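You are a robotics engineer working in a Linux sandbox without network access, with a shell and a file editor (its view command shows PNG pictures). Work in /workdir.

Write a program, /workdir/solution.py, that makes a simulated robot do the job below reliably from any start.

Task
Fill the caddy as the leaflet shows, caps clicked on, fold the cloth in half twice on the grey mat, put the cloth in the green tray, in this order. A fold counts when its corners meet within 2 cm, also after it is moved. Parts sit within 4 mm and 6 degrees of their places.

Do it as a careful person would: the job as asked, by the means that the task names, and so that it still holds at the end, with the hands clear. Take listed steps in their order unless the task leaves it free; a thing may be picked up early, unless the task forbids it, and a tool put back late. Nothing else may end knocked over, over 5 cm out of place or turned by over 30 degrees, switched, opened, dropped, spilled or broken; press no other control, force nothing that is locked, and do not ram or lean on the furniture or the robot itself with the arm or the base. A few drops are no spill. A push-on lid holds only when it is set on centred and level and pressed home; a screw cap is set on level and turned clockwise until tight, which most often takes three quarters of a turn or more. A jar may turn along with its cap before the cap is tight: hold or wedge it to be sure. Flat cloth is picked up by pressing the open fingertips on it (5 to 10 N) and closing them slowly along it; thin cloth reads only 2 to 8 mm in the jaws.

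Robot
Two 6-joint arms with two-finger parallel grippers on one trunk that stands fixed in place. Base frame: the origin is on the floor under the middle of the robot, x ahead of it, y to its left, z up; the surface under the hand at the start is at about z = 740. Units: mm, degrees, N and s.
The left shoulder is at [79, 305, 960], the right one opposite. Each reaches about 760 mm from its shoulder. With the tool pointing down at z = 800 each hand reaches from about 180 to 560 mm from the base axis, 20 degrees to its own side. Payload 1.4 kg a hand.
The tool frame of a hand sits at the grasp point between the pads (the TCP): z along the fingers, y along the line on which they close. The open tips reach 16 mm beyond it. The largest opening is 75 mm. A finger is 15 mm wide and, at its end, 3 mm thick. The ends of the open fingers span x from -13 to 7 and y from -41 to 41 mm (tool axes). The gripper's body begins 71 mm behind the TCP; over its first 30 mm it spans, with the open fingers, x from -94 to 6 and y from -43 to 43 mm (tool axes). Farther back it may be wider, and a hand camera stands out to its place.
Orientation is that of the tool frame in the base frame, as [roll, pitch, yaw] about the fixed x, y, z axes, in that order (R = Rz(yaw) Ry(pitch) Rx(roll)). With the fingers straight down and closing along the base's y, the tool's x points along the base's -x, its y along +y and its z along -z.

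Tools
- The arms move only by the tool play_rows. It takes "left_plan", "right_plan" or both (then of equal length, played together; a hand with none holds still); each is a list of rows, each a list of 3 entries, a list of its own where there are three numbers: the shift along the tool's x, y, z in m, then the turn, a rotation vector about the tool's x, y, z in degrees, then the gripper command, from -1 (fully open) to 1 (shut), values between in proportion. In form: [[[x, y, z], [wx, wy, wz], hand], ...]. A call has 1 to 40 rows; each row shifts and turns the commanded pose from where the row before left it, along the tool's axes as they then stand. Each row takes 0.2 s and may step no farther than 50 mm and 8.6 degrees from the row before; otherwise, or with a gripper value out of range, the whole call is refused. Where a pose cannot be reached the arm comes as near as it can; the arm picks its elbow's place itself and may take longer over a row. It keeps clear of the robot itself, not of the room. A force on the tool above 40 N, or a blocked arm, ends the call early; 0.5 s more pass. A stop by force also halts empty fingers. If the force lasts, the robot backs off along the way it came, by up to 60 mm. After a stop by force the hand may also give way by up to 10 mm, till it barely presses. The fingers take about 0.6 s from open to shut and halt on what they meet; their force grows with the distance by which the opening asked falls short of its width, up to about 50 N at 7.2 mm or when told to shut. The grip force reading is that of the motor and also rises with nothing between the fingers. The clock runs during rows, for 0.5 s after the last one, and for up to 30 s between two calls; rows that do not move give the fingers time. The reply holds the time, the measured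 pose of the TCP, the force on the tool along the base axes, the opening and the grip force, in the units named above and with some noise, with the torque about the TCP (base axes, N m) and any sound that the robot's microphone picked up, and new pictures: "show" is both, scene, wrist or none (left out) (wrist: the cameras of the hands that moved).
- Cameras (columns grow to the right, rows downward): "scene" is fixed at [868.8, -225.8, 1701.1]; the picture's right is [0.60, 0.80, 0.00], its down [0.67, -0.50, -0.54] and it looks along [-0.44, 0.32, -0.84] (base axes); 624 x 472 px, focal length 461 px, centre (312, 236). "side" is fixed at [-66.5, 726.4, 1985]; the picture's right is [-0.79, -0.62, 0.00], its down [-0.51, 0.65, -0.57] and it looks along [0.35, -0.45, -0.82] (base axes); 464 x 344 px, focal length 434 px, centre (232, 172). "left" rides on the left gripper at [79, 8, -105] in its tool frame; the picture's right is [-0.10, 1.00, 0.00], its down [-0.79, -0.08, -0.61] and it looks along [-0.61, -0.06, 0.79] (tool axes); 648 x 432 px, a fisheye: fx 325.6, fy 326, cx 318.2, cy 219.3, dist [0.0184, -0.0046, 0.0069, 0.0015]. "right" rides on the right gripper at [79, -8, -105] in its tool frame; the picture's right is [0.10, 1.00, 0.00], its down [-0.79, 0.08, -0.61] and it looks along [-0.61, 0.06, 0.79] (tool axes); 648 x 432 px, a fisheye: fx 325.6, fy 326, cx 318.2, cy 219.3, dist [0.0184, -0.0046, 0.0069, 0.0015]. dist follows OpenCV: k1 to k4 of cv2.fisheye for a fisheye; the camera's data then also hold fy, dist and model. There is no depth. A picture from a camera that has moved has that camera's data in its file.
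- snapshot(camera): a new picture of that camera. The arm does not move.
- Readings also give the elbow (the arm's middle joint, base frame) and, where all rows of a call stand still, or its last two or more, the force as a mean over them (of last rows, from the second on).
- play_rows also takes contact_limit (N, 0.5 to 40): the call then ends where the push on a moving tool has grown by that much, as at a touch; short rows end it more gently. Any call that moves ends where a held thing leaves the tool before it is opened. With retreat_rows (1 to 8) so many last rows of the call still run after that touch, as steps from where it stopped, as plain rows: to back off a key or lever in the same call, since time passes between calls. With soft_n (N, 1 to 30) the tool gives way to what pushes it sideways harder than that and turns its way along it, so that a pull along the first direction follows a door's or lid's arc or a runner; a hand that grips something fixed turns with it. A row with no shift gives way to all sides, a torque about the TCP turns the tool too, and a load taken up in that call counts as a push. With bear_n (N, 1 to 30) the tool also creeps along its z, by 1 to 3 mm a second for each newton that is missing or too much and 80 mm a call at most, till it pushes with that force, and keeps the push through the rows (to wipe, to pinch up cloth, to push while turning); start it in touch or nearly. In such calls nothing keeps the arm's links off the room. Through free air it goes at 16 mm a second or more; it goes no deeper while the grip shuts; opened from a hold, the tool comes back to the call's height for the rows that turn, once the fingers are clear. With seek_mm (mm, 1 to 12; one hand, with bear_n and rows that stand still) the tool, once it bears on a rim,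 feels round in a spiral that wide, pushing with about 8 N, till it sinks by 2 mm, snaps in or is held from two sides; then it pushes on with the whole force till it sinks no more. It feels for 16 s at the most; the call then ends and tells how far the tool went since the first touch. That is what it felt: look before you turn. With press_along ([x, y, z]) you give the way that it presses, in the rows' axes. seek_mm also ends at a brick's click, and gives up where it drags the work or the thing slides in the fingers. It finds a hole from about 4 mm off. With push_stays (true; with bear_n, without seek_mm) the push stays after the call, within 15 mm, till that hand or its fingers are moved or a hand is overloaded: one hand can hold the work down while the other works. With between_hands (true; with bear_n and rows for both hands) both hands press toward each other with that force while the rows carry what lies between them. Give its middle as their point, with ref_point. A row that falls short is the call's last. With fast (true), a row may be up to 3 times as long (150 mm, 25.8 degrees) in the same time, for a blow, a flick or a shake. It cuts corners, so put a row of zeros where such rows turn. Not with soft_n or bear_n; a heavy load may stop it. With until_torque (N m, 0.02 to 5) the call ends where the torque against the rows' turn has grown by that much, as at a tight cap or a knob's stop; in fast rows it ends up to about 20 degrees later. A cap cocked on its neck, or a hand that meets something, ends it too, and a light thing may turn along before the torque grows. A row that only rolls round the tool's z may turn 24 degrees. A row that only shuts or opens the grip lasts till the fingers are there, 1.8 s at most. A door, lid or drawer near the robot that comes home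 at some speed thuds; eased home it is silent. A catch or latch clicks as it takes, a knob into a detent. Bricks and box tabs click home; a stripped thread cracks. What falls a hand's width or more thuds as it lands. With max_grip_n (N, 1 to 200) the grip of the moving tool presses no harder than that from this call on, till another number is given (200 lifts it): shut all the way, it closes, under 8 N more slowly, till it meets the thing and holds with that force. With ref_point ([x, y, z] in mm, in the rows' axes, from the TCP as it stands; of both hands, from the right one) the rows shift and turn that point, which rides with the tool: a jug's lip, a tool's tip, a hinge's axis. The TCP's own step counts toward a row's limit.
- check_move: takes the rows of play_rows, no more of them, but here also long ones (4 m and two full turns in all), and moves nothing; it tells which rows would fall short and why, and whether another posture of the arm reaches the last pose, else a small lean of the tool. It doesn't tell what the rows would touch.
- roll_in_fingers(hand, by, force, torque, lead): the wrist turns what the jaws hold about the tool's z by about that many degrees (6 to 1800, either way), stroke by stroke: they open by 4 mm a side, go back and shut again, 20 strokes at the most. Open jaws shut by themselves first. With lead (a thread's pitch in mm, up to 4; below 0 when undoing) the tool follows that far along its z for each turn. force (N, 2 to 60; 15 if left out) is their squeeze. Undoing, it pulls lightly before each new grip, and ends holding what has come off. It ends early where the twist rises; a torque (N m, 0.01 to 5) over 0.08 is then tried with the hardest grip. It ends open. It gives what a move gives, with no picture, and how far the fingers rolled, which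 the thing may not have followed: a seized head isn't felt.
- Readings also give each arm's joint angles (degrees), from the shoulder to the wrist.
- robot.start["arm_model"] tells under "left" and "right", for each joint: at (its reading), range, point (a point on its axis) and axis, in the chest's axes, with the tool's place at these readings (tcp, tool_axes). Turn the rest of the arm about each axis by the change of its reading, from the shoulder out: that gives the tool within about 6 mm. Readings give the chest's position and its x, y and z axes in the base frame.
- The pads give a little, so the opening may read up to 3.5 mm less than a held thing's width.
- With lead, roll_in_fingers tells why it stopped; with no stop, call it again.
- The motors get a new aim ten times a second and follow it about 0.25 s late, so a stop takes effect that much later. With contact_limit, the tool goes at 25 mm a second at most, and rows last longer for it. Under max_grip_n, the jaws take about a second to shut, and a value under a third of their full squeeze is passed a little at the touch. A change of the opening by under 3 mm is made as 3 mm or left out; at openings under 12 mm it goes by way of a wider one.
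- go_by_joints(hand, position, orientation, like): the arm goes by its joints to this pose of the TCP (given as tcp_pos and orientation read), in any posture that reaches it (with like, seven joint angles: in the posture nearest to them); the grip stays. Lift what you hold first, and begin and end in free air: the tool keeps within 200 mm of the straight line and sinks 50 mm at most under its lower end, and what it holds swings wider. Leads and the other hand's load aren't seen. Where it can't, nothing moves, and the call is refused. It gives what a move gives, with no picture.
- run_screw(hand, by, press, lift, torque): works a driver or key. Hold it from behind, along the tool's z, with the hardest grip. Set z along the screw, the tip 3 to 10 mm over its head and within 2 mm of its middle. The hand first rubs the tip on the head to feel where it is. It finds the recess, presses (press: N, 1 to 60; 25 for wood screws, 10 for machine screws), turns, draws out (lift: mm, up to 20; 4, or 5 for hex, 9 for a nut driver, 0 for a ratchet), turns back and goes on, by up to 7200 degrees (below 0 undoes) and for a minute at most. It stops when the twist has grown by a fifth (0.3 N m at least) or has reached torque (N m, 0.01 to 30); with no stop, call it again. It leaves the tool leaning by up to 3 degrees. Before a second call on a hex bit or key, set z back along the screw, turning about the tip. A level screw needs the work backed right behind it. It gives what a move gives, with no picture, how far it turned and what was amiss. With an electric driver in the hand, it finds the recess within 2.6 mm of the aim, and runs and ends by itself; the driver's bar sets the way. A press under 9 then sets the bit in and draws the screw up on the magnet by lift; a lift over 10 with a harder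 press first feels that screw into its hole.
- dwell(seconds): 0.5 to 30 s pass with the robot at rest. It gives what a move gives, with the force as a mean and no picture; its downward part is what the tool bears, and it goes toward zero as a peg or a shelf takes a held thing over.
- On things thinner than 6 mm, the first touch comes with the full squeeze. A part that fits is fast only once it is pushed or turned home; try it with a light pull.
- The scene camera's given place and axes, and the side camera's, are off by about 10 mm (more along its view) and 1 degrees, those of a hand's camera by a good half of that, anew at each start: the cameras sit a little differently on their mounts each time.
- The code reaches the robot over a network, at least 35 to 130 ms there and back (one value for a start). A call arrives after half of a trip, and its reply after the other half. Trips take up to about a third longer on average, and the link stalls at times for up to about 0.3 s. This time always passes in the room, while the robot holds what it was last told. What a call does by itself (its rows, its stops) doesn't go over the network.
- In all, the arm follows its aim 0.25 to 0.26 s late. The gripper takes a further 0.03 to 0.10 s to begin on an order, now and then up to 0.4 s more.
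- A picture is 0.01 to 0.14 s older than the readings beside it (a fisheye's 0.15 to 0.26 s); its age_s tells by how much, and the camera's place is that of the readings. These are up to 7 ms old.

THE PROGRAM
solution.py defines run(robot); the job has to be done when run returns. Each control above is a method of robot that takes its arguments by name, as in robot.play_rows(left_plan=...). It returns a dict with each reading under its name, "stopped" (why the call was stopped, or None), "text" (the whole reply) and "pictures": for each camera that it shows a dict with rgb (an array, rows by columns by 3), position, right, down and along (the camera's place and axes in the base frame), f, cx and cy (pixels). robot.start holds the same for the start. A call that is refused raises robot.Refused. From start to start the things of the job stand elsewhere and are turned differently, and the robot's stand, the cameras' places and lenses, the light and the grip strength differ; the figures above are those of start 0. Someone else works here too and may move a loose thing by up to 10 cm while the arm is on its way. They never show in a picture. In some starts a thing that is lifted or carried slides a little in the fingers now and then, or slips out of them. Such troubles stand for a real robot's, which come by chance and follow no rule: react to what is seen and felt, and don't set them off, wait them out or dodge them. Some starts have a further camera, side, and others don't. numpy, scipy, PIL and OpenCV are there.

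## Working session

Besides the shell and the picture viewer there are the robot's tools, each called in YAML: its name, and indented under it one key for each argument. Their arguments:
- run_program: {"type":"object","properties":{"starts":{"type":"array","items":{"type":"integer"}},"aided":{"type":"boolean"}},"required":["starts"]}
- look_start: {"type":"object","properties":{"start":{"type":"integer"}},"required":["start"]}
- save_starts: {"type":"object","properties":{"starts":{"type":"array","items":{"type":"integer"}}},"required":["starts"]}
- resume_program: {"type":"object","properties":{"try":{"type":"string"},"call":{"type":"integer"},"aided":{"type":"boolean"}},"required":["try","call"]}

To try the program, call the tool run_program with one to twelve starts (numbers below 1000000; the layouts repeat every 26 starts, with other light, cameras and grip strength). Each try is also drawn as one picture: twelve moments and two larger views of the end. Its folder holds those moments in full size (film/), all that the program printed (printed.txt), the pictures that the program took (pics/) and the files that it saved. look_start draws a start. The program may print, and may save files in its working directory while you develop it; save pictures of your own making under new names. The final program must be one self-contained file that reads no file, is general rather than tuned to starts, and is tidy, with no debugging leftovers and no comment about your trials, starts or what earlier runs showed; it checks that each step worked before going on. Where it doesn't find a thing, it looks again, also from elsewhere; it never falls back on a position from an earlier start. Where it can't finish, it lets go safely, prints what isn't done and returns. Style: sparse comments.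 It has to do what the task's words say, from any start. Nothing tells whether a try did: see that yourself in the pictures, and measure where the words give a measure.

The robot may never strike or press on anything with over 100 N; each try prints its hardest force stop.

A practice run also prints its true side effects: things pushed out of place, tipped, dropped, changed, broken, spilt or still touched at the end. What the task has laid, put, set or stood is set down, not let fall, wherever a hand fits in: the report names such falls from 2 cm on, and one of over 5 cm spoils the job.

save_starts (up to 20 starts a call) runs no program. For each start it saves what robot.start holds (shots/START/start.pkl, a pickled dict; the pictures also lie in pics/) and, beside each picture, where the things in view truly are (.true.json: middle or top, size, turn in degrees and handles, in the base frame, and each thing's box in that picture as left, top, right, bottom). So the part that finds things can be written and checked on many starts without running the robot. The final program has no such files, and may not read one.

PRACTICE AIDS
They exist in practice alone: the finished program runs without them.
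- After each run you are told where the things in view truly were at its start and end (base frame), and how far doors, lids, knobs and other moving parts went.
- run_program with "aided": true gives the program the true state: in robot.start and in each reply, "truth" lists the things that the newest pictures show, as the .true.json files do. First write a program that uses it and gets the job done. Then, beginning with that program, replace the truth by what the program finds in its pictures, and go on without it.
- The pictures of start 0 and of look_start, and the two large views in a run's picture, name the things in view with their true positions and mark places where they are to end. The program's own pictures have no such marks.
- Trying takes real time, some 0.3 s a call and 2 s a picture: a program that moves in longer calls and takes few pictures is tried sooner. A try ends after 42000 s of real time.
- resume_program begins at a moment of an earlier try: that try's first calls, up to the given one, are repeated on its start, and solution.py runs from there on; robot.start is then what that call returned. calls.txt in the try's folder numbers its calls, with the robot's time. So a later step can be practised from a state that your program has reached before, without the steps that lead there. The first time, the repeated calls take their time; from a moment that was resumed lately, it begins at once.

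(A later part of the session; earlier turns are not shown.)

```bash
cd /workdir
grep -n "def aim" -A8 src/*.py | cut -d- -f3- | head -12; sed -n '/def bearing_on/,/def relax/p;/def relax/,/^$/p;/def nudge/,/^$/p;/def settle/,/^$/p' src/*.py; grep -n "def hand_balls" -A16 src/b_shapes.py | cut -c1-200
```

```text
src/a_kin.py:58:def aim(azimuth, pitch=0., lean=0.):
    """Tool axes: fingers down, swung forward by pitch and sideways by lean, facing azimuth."""
    return rot(2, azimuth) @ rot(0, lean) @ rot(1, -pitch) @ np.diag([-1., 1., -1.])


def chain(side, q):
    """Origins and axes of the six links, and the tool's pose."""
    q = np.asarray(q, float)
    R1 = rot(2, q[..., 0])
    def nudge(self, arm, shift, point=(0., 0., 0.), rows=1, free=True):
        """Shifts a point of the tool a little, by the three strong joints, which move more finely than the wrist."""
        change = np.linalg.solve(arm.levers(point)[:, :3], shift)
        moved = np.r_[np.abs(change) > .025, [False] * 3]
        path = arm.q + np.outer(np.arange(1, rows + 1) / rows, np.r_[change, 0, 0, 0] * moved)
        self.play({arm: np.where(moved, arm.orders(path), arm.order)})
        if free:
            arm.order = arm.order + .5 * moved * np.clip(arm.q - path[-1], -1, 1)

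    def settle(self, arm, target, point=(0., 0., 0.), within=.7, tries=4):
        for _ in range(tries):
            miss = target - (arm.tool() * Pose(point)).p
            if norm(miss * [1, 1, .5]) < within:
                break
            self.nudge(arm, miss, point, int(norm(miss) / 10) + 1)

    def bearing_on(self, arm, force, point):
        """Motor orders with which a point of the tool pushes with a force on what it touches."""
        give = np.degrees(force @ arm.levers(point)) / STIFFNESS
        arm.lead = np.sign(give)
        return arm.q + give + STICTION * np.tanh(give / .3)

    def look(self, arm):
        reply = self.play({arm: [arm.order]}, show='wrist')
        return View(arm, reply['pictures'][arm.side]['rgb'])

    def route(self, arm, goal, margin=25.):
        """Joint angles to pass on a free way to the goal."""
        solids, load = self.obstacles(arm) + self.other(arm).solids(), arm.load()
        ends = np.array([arm.q, goal])
        tools = arm.tool(ends)
        near = gap(solids, arm.balls(ends, arm.opening, load), margin)
        if near[1] < -8:
            raise Stuck('something is in the way of the arm')

        def clear(q):
            way = norm(arm.tool(q).p[:, None] - tools.p)
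            need = np.minimum((near + .2 * way).min(1), margin) - 2
            return (gap(solids, arm.balls(q, arm.opening, load), margin) >= need) & (slack(q) >= min(0, slack(ends).min()))

        nodes = [ends - [0, lift, 0, 0, 0, 0] for lift in (5, 10, 17, 25, 35)]
        nodes += [arm.joints(tools.shifted(way * d)) for d in (30, 70, 130) for way in (UP, -tools.R[..., 2], UP - tools.R[..., 2])]
        nodes += [np.c_[ends[:, 0], [PARK[arm.side][1:]] * 2]]
        nodes += [ends - [0, 12, 0, 0, 0, 0] + self.chance.normal(0, 12, (2, 6)) / EFFORT for _ in range(20)]
        nodes = np.concatenate(nodes)
        nodes = nodes[slack(nodes) > 0]
        nodes = np.r_[ends, nodes[clear(nodes)]]
        cost, passed = norm((nodes[:, None] - nodes) * EFFORT) + 4, set()
        while True:
            length, before = sparse.csgraph.dijkstra(cost, False, 1, True)
            if np.isinf(length[0]):
                raise Stuck('there is no free way for the arm')
            way = [0]
            while way[-1] != 1:
                way.append(before[way[-1]])
            for a, b in zip(way, way[1:]):
                if (a, b) not in passed and not clear(np.linspace(nodes[a], nodes[b], int(cost[a, b] / 1.5) + 2)).all():
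                    cost[a, b] = cost[b, a] = 0
                    break
                passed.add((a, b))
            else:
                return nodes[way[1:]]

    def travel(self, arm, goal):
        if np.abs(goal - arm.q).max() > 1:
            self.follow({arm: arm.sweep(self.route(arm, goal))})

    def park(self, arm):
        self.travel(arm, PARK[arm.side])
def spot_cloth(picture):
    """Rough place of the cloth in a picture of a fixed camera."""
    red, green, blue = np.moveaxis(picture['rgb'].astype(float), -1, 0)
    count, _, stats, centres = cv2.connectedComponentsWithStats(np.uint8((blue > 1.5 * red) & (blue > 1.1 * green) & (blue > 50)))
    if count < 2 or stats[1:, 4].max() < (picture['f'] / 15) ** 2:
        return None
    u, v = (centres[1 + stats[1:, 4].argmax()] - [picture['cx'], picture['cy']]) / picture['f']
    ray = np.array(picture['along']) + u * np.array(picture['right']) + v * np.array(picture['down'])
    return picture['position'] + ray * (MAT - picture['position'][2]) / ray[2]


class Survey(Motion):
    """Calibrates the arms and keeps track of what is on the table."""

    def outlooks(self, arm, centre, count, scatter=140.):
        """Joint angles, unlike one another, at which the hand's camera looks down on a part of the table."""
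        draw = lambda low, high: self.chance.uniform(low, high, 8000)
        tools = Pose(np.c_[draw(260, 620), centre[1] + draw(-260, 260), draw(925, 1060)], aim(draw(-70, 70), draw(-20, 45), draw(-25, 25)))
        q, eye, ray = arm.joints(tools), (tools * arm.mount).p, tools.R @ unit([-.45, 0, .9])
        miss = norm((eye + ray * ((TABLE - eye[:, 2:]) / ray[:, 2:]) - centre)[:, :2])
        good = np.nonzero((slack(q) > 6) & (ray[:, 2] < -.4) & (q[:, 1] > -25))[0]
        good = good[np.argsort(miss[good])][:600]
        good = good[gap(self.obstacles(arm) + self.other(arm).solids(), arm.balls(q[good], OPEN, arm.load())) > 25]
        q = q[good[:max(np.sum(miss[good] < scatter), 3 * count)]]
        picked = [0]
        while len(picked) < min(count, len(q)):
            picked.append(int(norm((q[:, None] - q[picked]) * [1.5, 1, 1, 1, 1.5, .7]).min(1).argmax()))
        return list(q[picked]) if len(q) else []

    def tour(self, arm, centre, count, scatter=140.):
        self.park(self.other(arm))
        stops, views = self.outlooks(arm, centre, count, scatter), []
        while stops:
            self.travel(arm, stops.pop(int(np.argmin([norm(q - arm.q) for q in stops]))))
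            views.append(self.look(arm))
        return views

    def calibrate(self):
        self.fixtures = [box(170, 2000, -2000, 2000, 0, 875)]
        self.park(self.right)
        self.park(self.left)
        cameras = [name for name in ('scene', 'side') if name in self.robot.start['pictures']]
        spots = (spot_cloth(self.robot.snapshot(camera=name)['pictures'][name]) for name in cameras * 2)
        middle = next((spot for spot in spots if spot is not None), None)
        if middle is None:
            raise Stuck('the cloth was not found')
        self.fixtures += [box(765, 2000, -2000, 2000, 0, 2000), box(-2000, 2000, middle[1] + 710, 2000, 0, 2000)]
        self.mat, self.views, self.landmarks = None, {}, []
        for arm, side in ((self.left, 230), (self.right, -120)):
            for attempt in range(3):
                self.views[arm] = self.tour(arm, middle + [40, side, 0], 18 + 4 * attempt, 160)
                calibration = Calibration(arm, self.views[arm])
                try:
                    self.mat = calibration.solve(self.mat)
                    break
                except Stuck:
                    calibration.undo()
            else:
                raise Stuck(f'the {arm.side} camera could not be calibrated')
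            self.landmarks += list(calibration.landmarks())

    def on_mat(self, x, y, z=0.):
        return self.mat.carry(np.array([[x, y, z]], float))[0]

    def locate(self, thing, views):
        """Searches the views for a thing; tells whether it was found."""
        x, y, _ = self.mat.p
        grid = Map(x - 300, x + 400, y - 560, y + 60, 4) if thing.shape is TRAY else Map(x - 290, x + 310, y - 150, y + 590, 2)
        contents = [other for other in self.things if thing in (other.base, other.base and other.base.base)]
        best, others = (None, .55), self.scenery([thing] + contents)
        for guess in guesses(thing, views, grid, [marker.colour for marker in self.markers if marker.base]):
            middle = (guess * Pose(thing.shape.middle)).p
            near = sorted((view for view in views if view.sees(middle[None])[0]), key=lambda view: norm(view.pose.p - middle))
            riders = [solid.at(guess * thing.pose.inv()) for other in contents for solid in other.solids()]
            found = fit(thing.shape, guess, near[:6], [10, 10, 3, 1, 1, 10], others=others + riders, about=middle)
            if found[1] > best[1] and gap(others, carry_balls(found[0], thing.shape.balls)) > -6:
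                best = found
        if best[0]:
            self.shift(thing, best[0])
            thing.base = None
        return best[0] is not None

    def shift(self, thing, pose):
        """Moves a thing, with all that sits in it."""
        for other in self.things:
            if other.base is thing:
                self.shift(other, pose * thing.pose.inv() * other.pose)
        thing.pose = pose

    def furnish(self):
        self.mat = self.mat * flat(0, 0, 0, -90 * round(bearing(self.mat.R[:, 0]) / 90))
        self.caddy, self.tray = Thing('caddy', CADDY), Thing('tray', TRAY, 'green')
        self.bottle, self.eraser = Thing('bottle', BOTTLE, 'orange'), Thing('eraser', ERASER, 'yellow')
        self.markers = [Thing(ink + ' marker', MARKER, ink) for ink in INKS]
        self.caps = [Thing(ink + ' cap', CAP, ink) for ink in INKS]
        self.things = [self.caddy, self.tray, self.bottle, self.eraser] + self.markers + self.caps
        points = np.array(self.landmarks)
        points = points[(points[:, 2] > TABLE + 20) & (self.mat.inv().carry(points)[:, 0] > MAT_HALF)]
        self.fixtures = [box(-2000, 2000, -2000, 2000, 0, TABLE), box(-2000, 2000, 760, 2000, -800, 1300).at(self.mat)] + boards(points, self.chance)
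        for thing in self.things:
            self.locate(thing, self.views[self.right if thing is self.tray else self.left])
        for marker in self.markers:
            if marker.pose:
                level = flat(*marker.pose.p[:2], TABLE, bearing(marker.pose.R[:, 2]))
                self.fixtures += [box(start, end, -24, 24, 0, 10).at(level) for start, end in RACK_BARS]
PAD = np.array([.75, 0, 9])
HOPELESS = 100.
SPINS = Pose(np.zeros(3), rot(2, np.arange(0, 360, 10)))
HALF_TURNS = Pose(np.zeros(3), rot(2, np.array([0, 180])))
CORNERS = np.array([[-5.5, 0, 16, 0], [7, 0, 16, 0], [-62, 0, -38, 0], [-88, 0, -49, 0], [79, 0, -105, 18]])


def stack(poses):
    return Pose([pose.p for pose in poses], [pose.R for pose in poses])


class Holds:
    """Poses of a thing in the tool's frame, with the width between the jaws and how poor each hold is."""

    def __init__(self, pose, width, cost):
        self.pose, self.width, self.cost = pose, np.array(width, float), np.array(cost, float)

    def __getitem__(self, index):
        return Holds(self.pose[index], self.width[index], self.cost[index])

    def across(self):
        return np.abs(self.pose.R[..., 1, 2]) < .5


def holds_on(shape, stations, ends=(), rolls=(0,)):
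    """Holds across a thing at stations (x, y, z, width, cost), and by its two ends."""
    rows = [(*station, depth, roll, swing) for station in stations for depth in (7, 10, 13) for roll in rolls for swing in range(0, 360, 6)]
    rows += [(*station, depth, 90, swing) for station in ends for depth in (9, 13) for swing in (0, 3, 7)]
    rows = np.array(rows, float)
    width, cost, depth, roll, swing = rows[:, 3:].T
    R = rot(1, swing) @ rot(0, roll)
    pose = Pose(PAD + np.outer(depth - PAD[2], UP) - (R @ rows[:, :3, None])[..., 0], R)
    body = hand_balls('left', OPEN)
    free = gap(shape.solids, carry_balls(pose.inv(), body[body[:, 3] > 0])) > 8
    return Holds(pose, width, cost + np.interp(depth, [7, 10, 13], [0, 1, 5]))[free]


HOLDS = {MARKER: holds_on(MARKER, [(0, 0, 46, 18, 1), (0, 0, 60, 18, 0), (0, 0, 96, 17.3, 2), (0, 0, 105, 14, 4)]),
         CAP: holds_on(CAP, [(0, 0, 11, 20, 2), (0, 0, 20, 20, 0), (0, 0, 29, 20, .5)], [(0, 0, 20, 39.5, 1)]),
         BOTTLE: holds_on(BOTTLE, [(0, 0, 48, 36.5, 0), (0, 0, 66, 36.5, 0), (0, 0, 95, 22, 5)]),
         ERASER: holds_on(ERASER, [(x, 0, 22, 44.5, abs(x) / 20) for x in (-45, -30, -15, 0, 15, 30, 45)]),
         CADDY: holds_on(CADDY, [(x, 30, 36, 40, abs(x) / 20) for x in (-44, 0, 44)], rolls=(0, 180))}
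RESTS = {MARKER: [lying(-64, 0, 9, 0)], CAP: [lying(-20, 0, 10, 0)] * 2 + [Pose()], BOTTLE: [Pose()], ERASER: [Pose()]}
SKEWS = {CAP: [(yaw, 0) for yaw in (-15, 15, -28, 28)], MARKER: [(-12, 0), (12, 0)], BOTTLE: [], CADDY: [(0, -10), (0, 10), (0, -18), (0, 18)],
         ERASER: [(yaw, lean) for yaw in (0, -15, 15) for lean in (0, -10, 10, -18, 18)][1:]}


class Seat:
    """Where a thing belongs: poses relative to a base, how poor each is, and how deep the thing is sunk."""

    def __init__(self, base, places, depth, costs=0.):
        self.base, self.places, self.depth, self.costs = base, stack(places), depth, costs

    def frame(self):
        return self.base.pose if self.base else Pose()

    def poses(self):
        return self.frame() * self.places

    def mouth(self):
        return self.poses().p[0, 2] + self.depth


class Stance:
    """Where a hand takes or leaves a thing, and the way by which the empty hand comes or goes."""

    def __init__(self, arm, holds, opening, tool, way):
        self.arm, self.hold, self.width, self.opening, self.tool, self.way = arm, holds.pose, float(holds.width), opening, tool, way


class Options:
    """The costs of an arm having a thing at each of some poses, for each of some holds.

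    A skew (yaw, lean) sets the jaws at a slant; they straighten the thing as they close."""

    def __init__(self, arm, shape, poses, holds, solids, spare, lift, skew=(0, 0)):
        self.arm, self.holds, self.spare = arm, holds, spare + .5 * np.hypot(*skew)
        twins = {ERASER: HALF_TURNS, CADDY: HALF_TURNS[:1]}.get(shape, SPINS)
        pads = (poses[:, None] * twins[None] * (holds.pose.inv() * Pose(PAD))[:, None, None])[...]
        slant = rot(2, skew[0]) @ turn(skew[1] * poses.R[:, :, 0])
        self.tools = Pose(pads.p - .2 * abs(skew[1]) * UP, slant[:, None] @ pads.R) * Pose(-PAD)
        low = carry_balls(self.tools, CORNERS)
        index = np.nonzero((self.tools.R[..., 2, 2] < .1) & ((low[..., 2] - low[..., 3]).min(-1) > TABLE - 2))
        cost, tools = np.full(self.tools.R.shape[:3], np.inf), self.tools[index]
        balls = carry_balls(poses, shape.balls)
        above = (balls[..., 2] + balls[..., 3]).max(-1)[index[1]] - tools.p[:, 2]
        rise = UP - tools.R[..., 1] * tools.R[:, 2:, 1]
        ways = np.where(above[:, None] < 25, (above[:, None] + 42) * unit(rise), (50 + 35 * tools.R[:, 2:, 2] ** 2) * -tools.R[..., 2])
        reach = np.min([slack(arm.joints(tools.shifted(shift))) for shift in (0, lift * UP, ways)], 0)
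        clear = np.where(reach > 1.5, 14., -1)
        for shift in (0 * ways, ways / 2, 0 * ways + lift * UP, ways, ways / 4, 0 * ways + lift / 2 * UP):
            for width in np.unique(holds.width):
                left = np.nonzero((clear > 1.5) & (holds.width[index[0]] == width))[0]
                balls = arm.balls(np.nan_to_num(arm.joints(tools[left].shifted(shift[left]))), width + self.spare)
                balls[..., 3] += 4 * (balls[..., 3] > 0)
                clear[left] = np.minimum(clear[left], gap(solids, balls, 14.))
        if any(skew):
            clear[gap(solids[2:], carry_balls(tools * holds.pose[index[0]], shape.balls), 1.) < -2] = -1
        cost[index] = np.where(clear > 1.5, 30 / np.maximum(clear, 1) + 40 / (np.clip(reach, 0, 25) + 2), np.inf)
        self.ways = np.zeros(cost.shape + (3,))
        self.ways[index] = ways
        self.cost, self.spin = cost.min(2) + .5 * np.hypot(*skew), cost.argmin(2)

    def stance(self, hold, pose):
        index = hold, pose, self.spin[hold, pose]
        return Stance(self.arm, self.holds[hold], self.holds.width[hold] + self.spare, self.tools[index], self.ways[index])


class Planner(Survey):
    """Chooses how to take hold of things and where to put them down."""

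    def surroundings(self, arm, skip):
        """What a hand must keep off at close quarters; the fingertips may graze the table."""
        return [box(-2000, 2000, -2000, 2000, 0, TABLE - 4), box(-MAT_HALF, MAT_HALF, -MAT_HALF, MAT_HALF, -50, -4).at(self.mat)
                ] + self.obstacles(arm, skip)[1:]

    def options(self, arm, thing, poses, holds, spare=13, lift=35, skew=(0, 0)):
        return Options(arm, thing.shape, poses, holds, self.surroundings(arm, [thing]), spare, lift, skew)

    def takes(self, thing):
        """Ways to take a thing where it is; slanted ones only where square ones are poor."""
        holds, poses = HOLDS[thing.shape], stack([thing.pose])
        found = [self.options(arm, thing, poses, holds) for arm in self.arms]
        if min((options.cost[:, 0] + holds.cost).min() for options in found) > 15:
            found += [self.options(arm, thing, poses, holds, skew=skew) for arm in self.arms for skew in SKEWS[thing.shape]]
        return [options for options in found if np.isfinite(options.cost).any()]

    def leaves(self, arm, thing, seat, holds):
        options = self.options(arm, thing, seat.poses(), holds, 5, max(seat.depth + 10, 30))
        options.cost = np.where(holds.across()[:, None] | (seat.base is None), options.cost + seat.costs, np.inf)
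        return options

    def clearings(self, thing, seat):
        """Places on the bare table to put a thing down, with the cost of bringing it to its seat from there."""
        draw = lambda low, high: self.chance.uniform(low, high, 1500)
        rests = RESTS[thing.shape]
        kinds = np.arange(1500) % len(rests)
        poses = self.mat * Pose(np.c_[draw(-190, 120), draw(MAT_HALF + 25, 490), draw(-2, -2)], rot(2, draw(0, 360))) * stack(rests)[kinds]
        balls = carry_balls(poses, thing.shape.balls)
        edge = carry_balls(self.mat.inv() * poses, thing.shape.balls)
        room = gap(self.fixtures[1:] + self.scenery([thing]), balls, 40.)
        room[((edge[..., 1] - edge[..., 3]).min(1) < MAT_HALF + 8) | (edge[..., 0].min(1) < -200)] = 0
        best = np.concatenate([np.argsort(-room * (kinds == k), kind='stable')[:36 // len(rests)] for k in range(len(rests))])
        poses, onward, holds = poses[best], np.full(36, np.inf), HOLDS[thing.shape]
        for arm in self.arms:
            cost = self.leaves(arm, thing, seat, holds).cost.min(1) + holds.cost + 6 * (arm is self.right)
            few = self.some(cost)
            onward = np.r_[[onward], self.options(arm, thing, poses, holds[few]).cost + cost[few, None]].min(0)
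        return Seat(None, list(poses), 0, np.where(room[best] > 10, onward, np.inf))

    def some(self, cost, count=50):
        return np.argsort(cost + self.chance.uniform(0, 5, len(cost)))[:min(np.isfinite(cost).sum(), count)]

    def choose(self, thing, takes, seat):
        """The cost and stance of the best take from which the thing can go straight to the seat."""
        best, holds = (np.inf, None), HOLDS[thing.shape]
        for arm in self.arms:
            mine = [options for options in takes if options.arm is arm]
            if mine:
                first = np.array([options.cost[:, 0] for options in mine]) + holds.cost + 6 * (arm is self.right)
                first += self.chance.uniform(0, 3 * thing.failures, first.shape)
                few = self.some(first.min(0), 50 if len(seat.places.p) > 30 else 400)
                cost = first.min(0)[few] + self.leaves(arm, thing, seat, holds[few]).cost.min(1)
                if cost.min() < best[0]:
                    hold = few[cost.argmin()]
                    best = cost.min(), mine[first[:, hold].argmin()].stance(hold, 0)
        return best

    def plan(self, thing, seat):
        """How to take a thing, and where to bring it: to its seat, or to where it can be taken better."""
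        takes = self.takes(thing)
        cost, stance = self.choose(thing, takes, seat)
        if cost > 32 and takes and thing.shape in RESTS:
            clearing = self.clearings(thing, seat)
            detour = self.choose(thing, takes, clearing)
            if detour[0] < cost:
                (cost, stance), seat = detour, clearing
        self.plan_cost = cost  # dev
        if stance is None:
            raise Stuck(f'no hand can bring the {thing.name} to its place')
        return stance, seat

    def seat(self, thing):
        if thing.shape is MARKER:
            return Seat(self.caddy, [Pose(HOLES[thing.colour] - HOLE_DEPTH * UP)], HOLE_DEPTH)
        if thing.shape is CAP:
            return Seat(self.markers[INKS.index(thing.colour)], [Pose(CAP_SEAT * UP)], MARKER_LENGTH - CAP_SEAT)
        if thing.shape is BOTTLE:
            return Seat(self.caddy, [Pose(RING)], DECK - FLOOR)
        leans, heights = np.array([(lean, height) for lean in (0, 6, 11, 16, 22) for height in (0, 4, 8)]).T
        return Seat(self.caddy, [Pose(POCKET + (height + 22 * np.sin(np.radians(lean))) * UP, rot(0, lean))
                                 for lean, height in zip(leans, heights)], DECK - FLOOR, leans / 6 + heights / 4)
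SIGHT = unit([-.3, 0, .95])
SQUEEZE = {MARKER: 30, CAP: 30, BOTTLE: 20, ERASER: 25, CADDY: 40}
TIPPED = 12.
END_FOR_END = Pose(CAP_LENGTH * UP, rot(1, 180))
ON_TABLE, IN_CADDY = [6, 6, 1, .4, .4, 6], [1.5, 1.5, 1.5, 1.5, 1.5, 1]
GRIPPED, SLID = [1.5, .7, .6, .5, .8, .5], [4, .7, 2, 1, 5, 1]


class Hands(Planner):
    """Finds, takes and puts down rigid things."""

    def gaze(self, spot, distance=220., skip=(), along_=None, arms=None, near=None, unlike=()):
        """A picture of a spot: from above, or at a slant along a given direction; and not like earlier views."""
        draw = lambda low, high: self.chance.uniform(low, high, 4000)
        for farthest, arm in product((1.7, 2.4), arms or self.arms):
            R = aim(draw(-130, 130), draw(-40, 65), draw(-40, 40))
            rays, far = R @ SIGHT, draw(farthest / 2, farthest)
            eyes = spot - (distance * far)[:, None] * rays
            q = arm.joints(Pose(eyes - R @ arm.mount.p, R))
            angle = 5 * (1 + rays[:, 2]) if along_ is None else 8 * np.abs(np.abs(rays @ along_) - .75)
            cost = (norm((q - arm.q) * EFFORT) / 70 if near is None else norm((q - near) * EFFORT) / 15) + 2 * far + angle
            cost += sum(8 * np.maximum(1 - norm(rays - unit(spot - view.pose.p)) / .7, 0) for view in unlike)
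            good = np.nonzero((slack(q) > 5) & (rays[:, 2] < -.45) & (q[:, 1] > -30))[0]
            good = good[np.argsort(cost[good])][:250]
            if len(good):
                self.park(self.other(arm))
                good = good[gap(self.obstacles(arm) + self.other(arm).solids(), arm.balls(q[good], OPEN, arm.load())) > 22]
                sights = spot - rays[good, None] * np.arange(25., 300, 5)[:, None]
                cost[good] += 4 * (gap(self.scenery(skip), np.dstack([sights, np.zeros(sights.shape[:2])])) < 15)
            if len(good):
                self.travel(arm, q[good[cost[good].argmin()]])
                if not arm.held:
                    arm.grip = -1.
                return self.look(arm)
        raise Stuck('no camera can be brought to look there')

    def blockers(self, thing, view):
        held = view.arm.held
        return self.scenery([thing]) + ([solid.at(view.tool * view.arm.hold) for solid in held.shape.solids] if held else [])

    def alike(self, thing):
        return [solid for other in self.markers + self.caps if other is not thing and other.colour == thing.colour for solid in other.solids()]

    def refit(self, thing, view, reaches=(14, 8, 4, 2), least=.5, hidden_counts=False):
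        """Corrects the pose of a thing from a picture; tells whether it was seen there."""
        spread = IN_CADDY if thing.base else ON_TABLE
        pose, score = fit(thing.shape, thing.pose, [view], spread, reaches, self.blockers(thing, view), about=thing.middle())
        self.note('refit', thing, pose, score)  # dev
        if score > least:
            self.shift(thing, pose)
        return score > least or hidden_counts and score < 0

    def inspect(self, thing, unlike=()):
        return self.gaze(thing.middle(), 200., [thing], thing.pose.R[:, 2] if thing.shape is CAP else None, unlike=unlike)

    def find(self, thing):
        """Looks at a thing where it was last seen; failing that, ever wider around."""
        views, last = [], thing.pose and thing.middle()
        for _ in range(3 * bool(thing.pose)):
            views.append(self.inspect(thing, views))
            if self.refit(thing, views[-1], least=.6):
                return views[-1]
            self.locate(thing, views)
        sweeps = [(self.left, self.on_mat(0, 330), 8, 200), (self.left, self.on_mat(0, 100), 8, 200), (self.right, self.on_mat(0, -250), 8, 200)]
        for sweep in [(view.arm, last, 5, 90) for view in views[:1]] + sweeps[::-1 if thing is self.tray else 1]:
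            if self.locate(thing, self.tour(*sweep)) and self.refit(thing, view := self.inspect(thing)):
                return view
        raise Lost(f'the {thing.name} was not found')

    def facing(self, cap, view):
        """Above zero where the cap's pose starts at its open end, which looks dark."""
        eye = cap.pose.inv().carry(view.pose.p[None])[0]
        end = CAP_LENGTH * (eye[2] > CAP_LENGTH / 2)
        level = lambda points: sample(view.colour, view.pixels(cap.pose.carry(np.array(points, float)))).max(1) + .005
        centre = np.percentile(level(np.concatenate([circle(0, 0, end, radius, 8) for radius in (1.5, 3.5, 5.5)])), 15)
        ring, side = np.median(level(circle(0, 0, end, 8.8))), np.median(level([[*(10 * unit(eye[:2])), z] for z in range(8, 33, 6)]))
        log('   cap end %.2f ring %.2f side %.2f' % (centre, ring, side)); self.crop(view, cap.middle(), 'end')  # dev
        plain = np.clip(abs(unit(eye - end * UP)[2]) * 4 - 1, 0, 1)
        return plain * np.clip(np.log(centre / np.sqrt(ring * side) / .53), -.7, .7) * (1 if end else -1)

    def face_cap(self, cap, view):
        views, vote = [view], self.facing(cap, view)
        while abs(vote) < .3 and len(views) < 3:
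            views.append(self.inspect(cap, views))
            vote += self.facing(cap, views[-1]) if self.refit(cap, views[-1]) else 0
        if vote < 0:
            cap.pose = cap.pose * END_FOR_END

    def relax(self, arm):
    def relax(self, arm):
        self.play({arm: np.linspace(arm.order, arm.q, 4)[1:]})
        arm.lead[:] = 0

100:def hand_balls(side, opening):
101-    fingers = np.concatenate([finger_points(opening, sign, 9) for sign in (-1, 1)])
102-    body = [[x, y, -86, 17] for x in (-80, -56, -32, -8) for y in (-30, 0, 30)]
103-    camera = [[*(MOUNT[side][0] - [x, 0, 0]), r] for x, r in ((0, 18), (25, 10), (45, 10), (65, 10))]
104-    return np.r_[np.c_[fingers, np.zeros(len(fingers))], body, camera, [[-44, 0, -125, 44]]]
105-
106-
107-def carry_balls(pose, balls):
108-    centres = pose.carry(balls[:, :3])
109-    return np.concatenate([centres, np.broadcast_to(balls[:, 3:], centres.shape[:-1] + (1,))], -1)
```

```bash
cd /workdir && cat > dev/wk.py <<'E'
def run(robot):
    robot = Rec(robot)
    try:
        pick_variant(); b = restore(Folder, robot); arm = b.right; corner, (ahead, across) = b.stack; way = -across
        for trial in K('trials', [{}]):
            b.look(arm) if 'cloth' in robot.truth else b.shot('x')
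            corner = level(b.corners()[2]); say = lambda tag: (cv2.imwrite('v_%03d_%s.jpg' % (robot.n, tag), b.look(arm).rgb[..., ::-1]), b.say(tag, arm, corner, way))
            width, back = trial.get('width', 50), trial.get('back', 18)
            def pose(on, up, yaw, pitch, lean, width=width):
                R = aim(bearing(ahead) + yaw, pitch, lean)
                return Pose(corner - back * ahead + on * way + up * UP - R @ [-5.5, -width / 2, 16], R)
            path = trial.get('path', [(10, 8, 12, 0, 8), (14, 16, 12, 20, 10), (17, 22, 12, 45, 12), (19, 22, -10, 45, 25)])
            tool = pose(-6, 0, 12, -3, 8); point = np.array([-5.5, -width / 2, 16])
            log('slack', [round(float(np.nan_to_num(slack(arm.joints(t)), nan=-99))) for t in [tool] + [pose(*p) for p in path]])
            b.hover(arm, tool, width); b.touch(arm, tool, way - 1.5 * UP, point)
            at = lambda: arm.tool().carry(point[None])[0] - corner
            z0 = at()[2]
            for _ in range(5):
                miss = trial.get('push', 5) - at() @ way
                if miss < 1.5: break
                b.play({arm: arm.order + np.outer([.5, 1], max(miss, 4) * b.sideways(arm, way))})
            say('push')
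            for p in path: b.carry({arm: [pose(p[0], p[1] + z0, *p[2:])]}, 3, free=False); say('lift')
            widths = np.r_[np.linspace(arm.opening, 13, 8)[1:], 0, 0]; more = np.array(trial.get('more', (4, -2)))
            with suppress(Slipped): b.play({arm: arm.orders([arm.joints(pose(*(p[:2] + more * (1 - w / width) + [0, z0]), *p[2:], w)) for w in widths])}, [jaw(w) for w in widths])
            say('closed'); low = arm.tool(); b.carry({arm: [low.shifted(50 * UP + 10 * way)]}); say('up')
            b.carry({arm: [low]}); b.carry({arm: [pose(*p, 40)]}, 5, 40); b.carry({arm: [pose(-15, 15, *p[2:], 40), pose(-20, 60, 0, 10, 10, 40)]}, 8); say('free')
    except Exception: print(traceback.format_exc()[-300:]); log(traceback.format_exc())
E
./var.sh 126_start4 "[dict()]" dbg cdbg wk
```

```text
(no output)
```

resume_program:
  try: "126_start4"
  call: 130
  aided: true

```text
start 4: the program ran to its end; ended at 305 s after 25 calls; force stops 0; side effects: none; picture: runs/135_start4/film.png
truly, at the start (base frame, mm): marker caddy middle [601.0, 348.0, 763.0], turned 131.0 degrees; black marker middle [373.0, 447.0, 755.0], turned -90.0 degrees; blue marker middle [373.0, 535.0, 755.0], turned -90.0 degrees; red marker middle [373.0, 405.0, 755.0], turned -90.0 degrees; green marker middle [373.0, 491.0, 755.0], turned -90.0 degrees; board eraser middle [580.0, 525.0, 755.0], turned 60.0 degrees; board spray bottle middle [388.0, 284.0, 798.0], turned -156.0 degrees; black marker cap middle [320.0, 331.0, 750.0], turned -85.0 degrees; blue marker cap middle [431.0, 357.0, 750.0], turned -128.0 degrees; red marker cap middle [476.0, 251.0, 751.0], turned 85.0 degrees; green marker cap middle [487.0, 554.0, 750.0], turned 136.0 degrees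; cloth middle [511.0, 55.0, 744.0], its own corners [[341.0, 189.0, 743.0], [376.0, -115.0, 743.0], [681.0, -74.0, 743.0], [648.0, 213.0, 743.0]], 99% lying open; grey mat top [484.0, 45.0, 742.0], turned -90.0 degrees; tray top [662.0, -274.0, 744.0], turned -88.0 degrees
truly, at the end (base frame, mm): marker caddy middle [601.0, 348.0, 763.0], turned 131.0 degrees; black marker middle [373.0, 447.0, 755.0], turned -90.0 degrees; blue marker middle [373.0, 535.0, 755.0], turned -90.0 degrees; red marker middle [373.0, 405.0, 755.0], turned -90.0 degrees; green marker middle [373.0, 491.0, 755.0], turned -90.0 degrees; board eraser middle [580.0, 525.0, 755.0], turned 60.0 degrees; board spray bottle middle [575.0, 406.0, 804.0], turned -99.0 degrees; black marker cap middle [320.0, 331.0, 750.0], turned -85.0 degrees; blue marker cap middle [431.0, 357.0, 750.0], turned -128.0 degrees; red marker cap middle [476.0, 251.0, 751.0], turned 85.0 degrees; green marker cap middle [487.0, 554.0, 750.0], turned 136.0 degrees; cloth middle [404.0, -29.0, 747.0], its own corners [[459.0, -106.0, 750.0], [465.0, -104.0, 752.0], [468.0, -101.0, 743.0], [462.0, -101.0, 755.0]], 27% lying open; grey mat top [484.0, 45.0, 742.0], turned -90.0 degrees; tray top [662.0, -274.0, 744.0], turned -88.0 degrees; green tray middle [662.0, -274.0, 755.0], turned -88.0 degrees; blue charging module middle [559.0, -440.0, 762.0], turned -87.0 degrees
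```

```bash
cd /workdir && tail -n +3 runs/135*/out.txt | cut -c1-150; ./cv.sh 4 '135*/v_*'
```

```text
slack [31, 34, 69, 47, 46]
.push   3 19 1.5 8.1 # 5 0 1|5 0 10|8 -5 17|11 5 18 49.8
.lift   7 24 8.7 15.4 # 1 0 1|1 2 11|12 -3 23|17 7 30 49.6
.lift   11 32 11.6 20.1 # 1 0 1|1 2 11|14 2 30|20 9 34 49.6
.lift   16 29 13.9 24.2 # 1 0 1|1 2 11|19 4 34|26 10 39 49.6
.lift   22 28 14.7 35.2 # 1 0 1|1 2 11|26 7 40|33 12 45 49.6
.closed 30 26 16.1 17.7 # 1 0 1|-0 2 11|18 15 39|19 14 40 3.6
.up     41 28 66.1 67.6 # 1 0 1|-1 3 11|28 17 89|29 16 90 3.4
.free   -21 30 58.2 65.0 # 1 0 1|-2 3 10|-4 9 8|1 6 13 40.5
```

View /workdir/tmp/a.png

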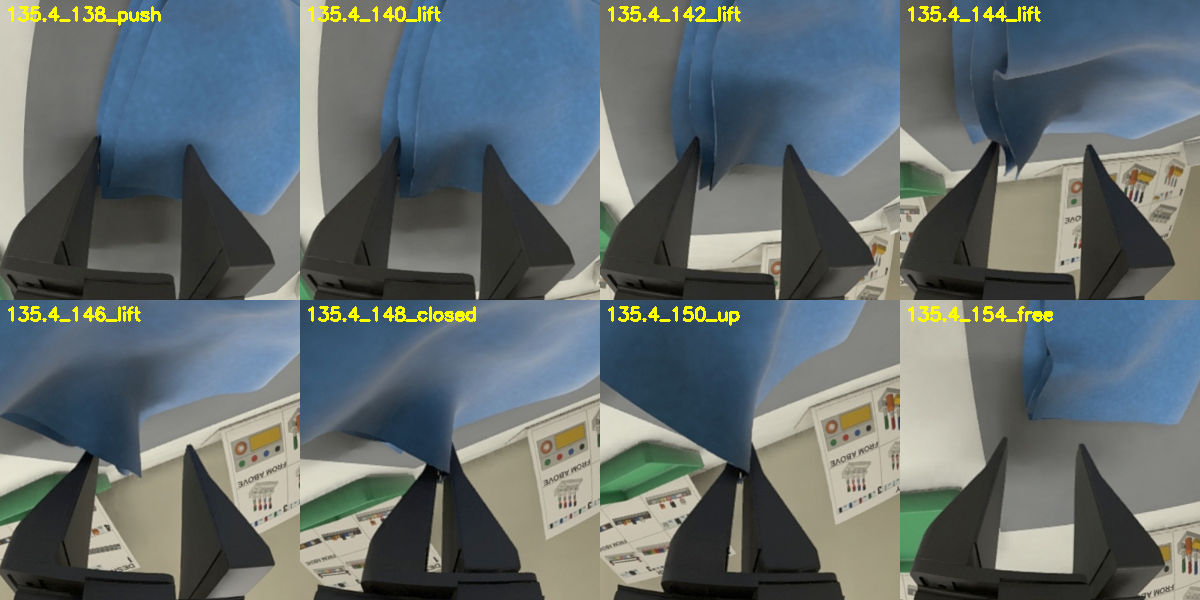

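```bash
cd /workdir && ./var.sh 126_start4 "[dict(trials=[dict(push=11,path=[(17,4,12,-3,8),(22,11,12,0,8),(25,18,12,40,10),(27,20,-10,45,25)]), dict(push=10,back=6,path=[(16,4,12,-3,5),(21,11,12,0,0),(24,18,12,40,0),(26,20,-10,45,20)])])]" dbg cdbg wk
```

```text
(no output)
```

resume_program:
  try: "126_start4"
  call: 130
  aided: true

```text
start 4: the program ran to its end; ended at 340 s after 50 calls; force stops 0; side effects: none; picture: runs/136_start4/film.png
truly, at the start (base frame, mm): marker caddy middle [601.0, 348.0, 763.0], turned 131.0 degrees; black marker middle [373.0, 447.0, 755.0], turned -90.0 degrees; blue marker middle [373.0, 535.0, 755.0], turned -90.0 degrees; red marker middle [373.0, 405.0, 755.0], turned -90.0 degrees; green marker middle [373.0, 491.0, 755.0], turned -90.0 degrees; board eraser middle [580.0, 525.0, 755.0], turned 60.0 degrees; board spray bottle middle [388.0, 284.0, 798.0], turned -156.0 degrees; black marker cap middle [320.0, 331.0, 750.0], turned -85.0 degrees; blue marker cap middle [431.0, 357.0, 750.0], turned -128.0 degrees; red marker cap middle [476.0, 251.0, 751.0], turned 85.0 degrees; green marker cap middle [487.0, 554.0, 750.0], turned 136.0 degrees; cloth middle [511.0, 55.0, 744.0], its own corners [[341.0, 189.0, 743.0], [376.0, -115.0, 743.0], [681.0, -74.0, 743.0], [648.0, 213.0, 743.0]], 99% lying open; grey mat top [484.0, 45.0, 742.0], turned -90.0 degrees; tray top [662.0, -274.0, 744.0], turned -88.0 degrees
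truly, at the end (base frame, mm): marker caddy middle [601.0, 348.0, 763.0], turned 131.0 degrees; black marker middle [373.0, 447.0, 755.0], turned -90.0 degrees; blue marker middle [373.0, 535.0, 755.0], turned -90.0 degrees; red marker middle [373.0, 405.0, 755.0], turned -90.0 degrees; green marker middle [373.0, 491.0, 755.0], turned -90.0 degrees; board eraser middle [580.0, 525.0, 755.0], turned 60.0 degrees; board spray bottle middle [575.0, 406.0, 804.0], turned -99.0 degrees; black marker cap middle [320.0, 331.0, 750.0], turned -85.0 degrees; blue marker cap middle [431.0, 357.0, 750.0], turned -128.0 degrees; red marker cap middle [476.0, 251.0, 751.0], turned 85.0 degrees; green marker cap middle [487.0, 554.0, 750.0], turned 136.0 degrees; cloth middle [403.0, -31.0, 747.0], its own corners [[468.0, -113.0, 743.0], [445.0, -88.0, 745.0], [468.0, -90.0, 743.0], [465.0, -109.0, 748.0]], 27% lying open; grey mat top [484.0, 45.0, 742.0], turned -90.0 degrees; tray top [662.0, -274.0, 744.0], turned -88.0 degrees; green tray middle [662.0, -274.0, 755.0], turned -88.0 degrees; blue charging module middle [559.0, -440.0, 762.0], turned -87.0 degrees
```

```bash
cd /workdir && tail -n +3 runs/136*/out.txt | cut -c1-150; ./cv.sh 4 '136*/v_*push*' '136*/v_*lift*' '136*/v_*up*'
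```

```text
slack [31, 28, 33, 54, 47]
.push   11 19 1.6 8.5 # 12 -0 1|11 -1 10|15 -5 19|18 6 28 49.8
.lift   14 23 3.9 10.3 # 13 2 2|11 3 11|17 -2 22|21 8 34 49.6
.lift   19 26 11.2 17.8 # 30 6 16|22 4 22|27 0 32|34 10 42 49.6
.lift   23 30 10.5 19.0 # 18 7 14|21 12 22|27 4 36|34 13 45 49.6
.lift   32 27 13.9 34.6 # 17 7 14|26 15 23|37 9 42|47 17 50 49.6
.closed 40 25 16.6 18.2 # 17 7 14|25 16 11|26 12 40|27 18 44 3.6
.up     50 28 66.3 67.8 # 12 6 13|36 19 60|36 15 90|38 21 94 3.4
.free   -7 32 58.9 61.2 # 9 2 12|3 15 3|-12 5 24|-7 10 36 12.9
slack [28, 22, 23, 62, 54]
.push   8 8 3.7 10.4 # 7 -1 1|11 22 2|-12 7 1|-8 7 2 50.2
.lift   15 9 8.5 12.7 # 8 0 1|12 23 3|-11 8 1|-2 6 3 50.0
.lift   19 13 13.6 13.5 # 5 -1 1|11 23 3|-8 2 1|5 3 4 50.0
.lift   22 16 11.6 11.7 # 4 -1 1|10 22 3|-11 2 1|7 0 5 50.0
.lift   30 15 13.4 30.6 # 4 -2 1|9 22 3|-12 2 1|16 -1 6 50.0
.closed 34 16 11.1 12.0 # 4 -2 1|8 22 3|-16 0 5|16 5 6 2.7
.up     45 16 59.4 60.3 # 3 -2 1|8 22 3|-14 1 1|33 3 42 2.7
.free   -19 19 57.9 65.0 # 3 -2 1|4 21 3|-20 -3 1|-16 0 6 39.9
```

View /workdir/tmp/a.png

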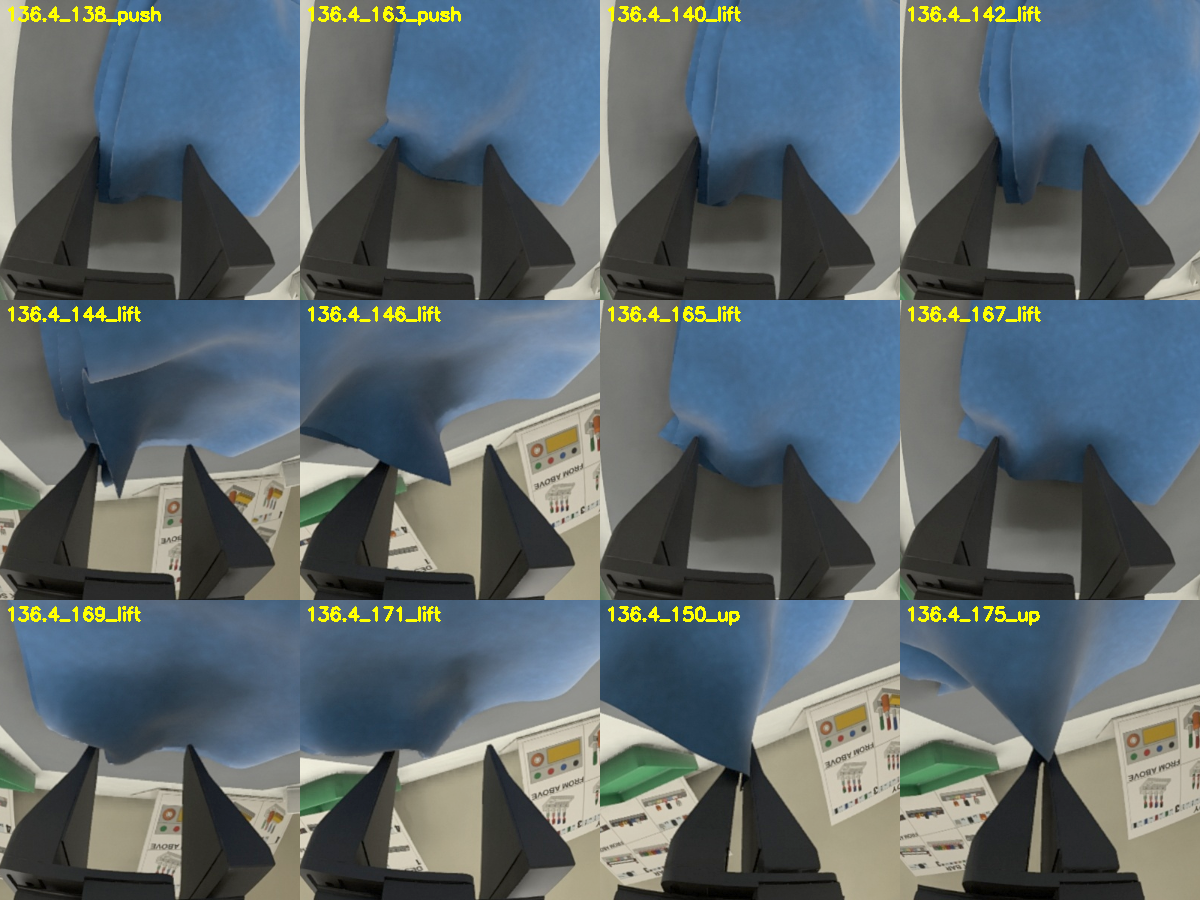

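```bash
cd /workdir
cat > dev/ax.py <<'E'
def run(robot):
    robot = Rec(robot)
    try:
        pick_variant(); THICK.update(K('thick', {})); PRESS.update(K('press', {})); b = restore(Folder, robot); arm = b.right; corner, (ahead, across) = b.stack
        t, depth = K('t', -45), K('depth', 45); way = rot(2, t) @ -unit(ahead + across); left = np.cross(UP, way)
        b.shot('x'); corner = level(b.corners()[2]); say = lambda tag: (cv2.imwrite('v_%03d_%s.jpg' % (robot.n, tag), b.look(arm).rgb[..., ::-1]), b.say(tag, arm, corner, way))
        arm.facing = K('facing', -1)
        tool = b.astride(arm, corner + K('side', 14) * left, way, arm.facing, depth, 4)
        b.hover(arm, tool, depth + 6); b.scoop(arm, tool, way, 4); say('scoop')
        b.carry({arm: [arm.tool().shifted(22 * UP + 5 * way), b.holding(arm, level(arm.grasp + 15 * way, MAT + 50), way)]}, 12); say('up')
        if b.corners()[:, 2].min() < MAT + 25: raise Stuck('missed')
        b.carry({arm: [b.holding(arm, level(arm.grasp - on * unit(ahead + across), MAT + up), way) for on, up in ((35, 125), (90, 210), (90, 245))]})
        out = heading(K('out', 45)); way = rot(2, -t) @ out; spot = b.on_mat(0, 0)
        poses = [b.holding(arm, spot - back * out + up * UP, way) for back, up in [(170, 245), (170, 200), (130, 160), (80, 105), (35, 45), (15, 22)]]
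        b.carry({arm: poses[:1]}); b.shot('hung'); b.carry({arm: poses[1:]}, 12); corner = spot; say('low')
        b.unroll({arm: (spot, way)}, depth, 4, K('iron4', 3)); say('free'); b.tell('STOW'); b.park(arm); b.shot('end')
    except Stuck as e: log('STUCK', e)
    except Exception: print(traceback.format_exc()[-300:]); log(traceback.format_exc())
E
./var.sh 126_start4 "[dict()]" dbg cdbg ax
```

```text
(no output)
```

resume_program:
  try: "126_start4"
  call: 130
  aided: true

```text
start 4: the program ran to its end; ended at 293 s after 12 calls; force stops 0; side effects: wb cloth is still touched; picture: runs/137_start4/film.png
truly, at the start (base frame, mm): marker caddy middle [601.0, 348.0, 763.0], turned 131.0 degrees; black marker middle [373.0, 447.0, 755.0], turned -90.0 degrees; blue marker middle [373.0, 535.0, 755.0], turned -90.0 degrees; red marker middle [373.0, 405.0, 755.0], turned -90.0 degrees; green marker middle [373.0, 491.0, 755.0], turned -90.0 degrees; board eraser middle [580.0, 525.0, 755.0], turned 60.0 degrees; board spray bottle middle [388.0, 284.0, 798.0], turned -156.0 degrees; black marker cap middle [320.0, 331.0, 750.0], turned -85.0 degrees; blue marker cap middle [431.0, 357.0, 750.0], turned -128.0 degrees; red marker cap middle [476.0, 251.0, 751.0], turned 85.0 degrees; green marker cap middle [487.0, 554.0, 750.0], turned 136.0 degrees; cloth middle [511.0, 55.0, 744.0], its own corners [[341.0, 189.0, 743.0], [376.0, -115.0, 743.0], [681.0, -74.0, 743.0], [648.0, 213.0, 743.0]], 99% lying open; grey mat top [484.0, 45.0, 742.0], turned -90.0 degrees; tray top [662.0, -274.0, 744.0], turned -88.0 degrees
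truly, at the end (base frame, mm): marker caddy middle [601.0, 348.0, 763.0], turned 131.0 degrees; black marker middle [373.0, 447.0, 755.0], turned -90.0 degrees; blue marker middle [373.0, 535.0, 755.0], turned -90.0 degrees; red marker middle [373.0, 405.0, 755.0], turned -90.0 degrees; green marker middle [373.0, 491.0, 755.0], turned -90.0 degrees; board eraser middle [580.0, 525.0, 755.0], turned 60.0 degrees; board spray bottle middle [575.0, 406.0, 804.0], turned -99.0 degrees; black marker cap middle [320.0, 331.0, 750.0], turned -85.0 degrees; blue marker cap middle [431.0, 357.0, 750.0], turned -128.0 degrees; red marker cap middle [476.0, 251.0, 751.0], turned 85.0 degrees; green marker cap middle [487.0, 554.0, 750.0], turned 136.0 degrees; cloth middle [405.0, -19.0, 760.0], its own corners [[461.0, -43.0, 809.0], [472.0, -44.0, 790.0], [470.0, -97.0, 743.0], [463.0, -40.0, 829.0]], 26% lying open; grey mat top [484.0, 45.0, 742.0], turned -90.0 degrees; tray top [662.0, -274.0, 744.0], turned -88.0 degrees; green tray middle [662.0, -274.0, 755.0], turned -88.0 degrees; blue charging module middle [559.0, -440.0, 762.0], turned -87.0 degrees
```

```bash
cd /workdir && tail -n +3 runs/137*/out.txt | cut -c1-150; ./cv.sh 4 '137*/v_*' '137*/s_*n[gd].png'
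```

```text
     pinch right tilt 11 z -0.1 3.1 -> 1.7 inner slid -1.1 opening 6.1
.scoop  40 13 3.6 4.5 # 6 0 1|40 -4 2|38 8 21|37 5 41 4.8
.up     57 15 49.9 49.9 # 5 -2 1|58 -1 48|59 10 67|62 8 87 4.8
STUCK missed
```

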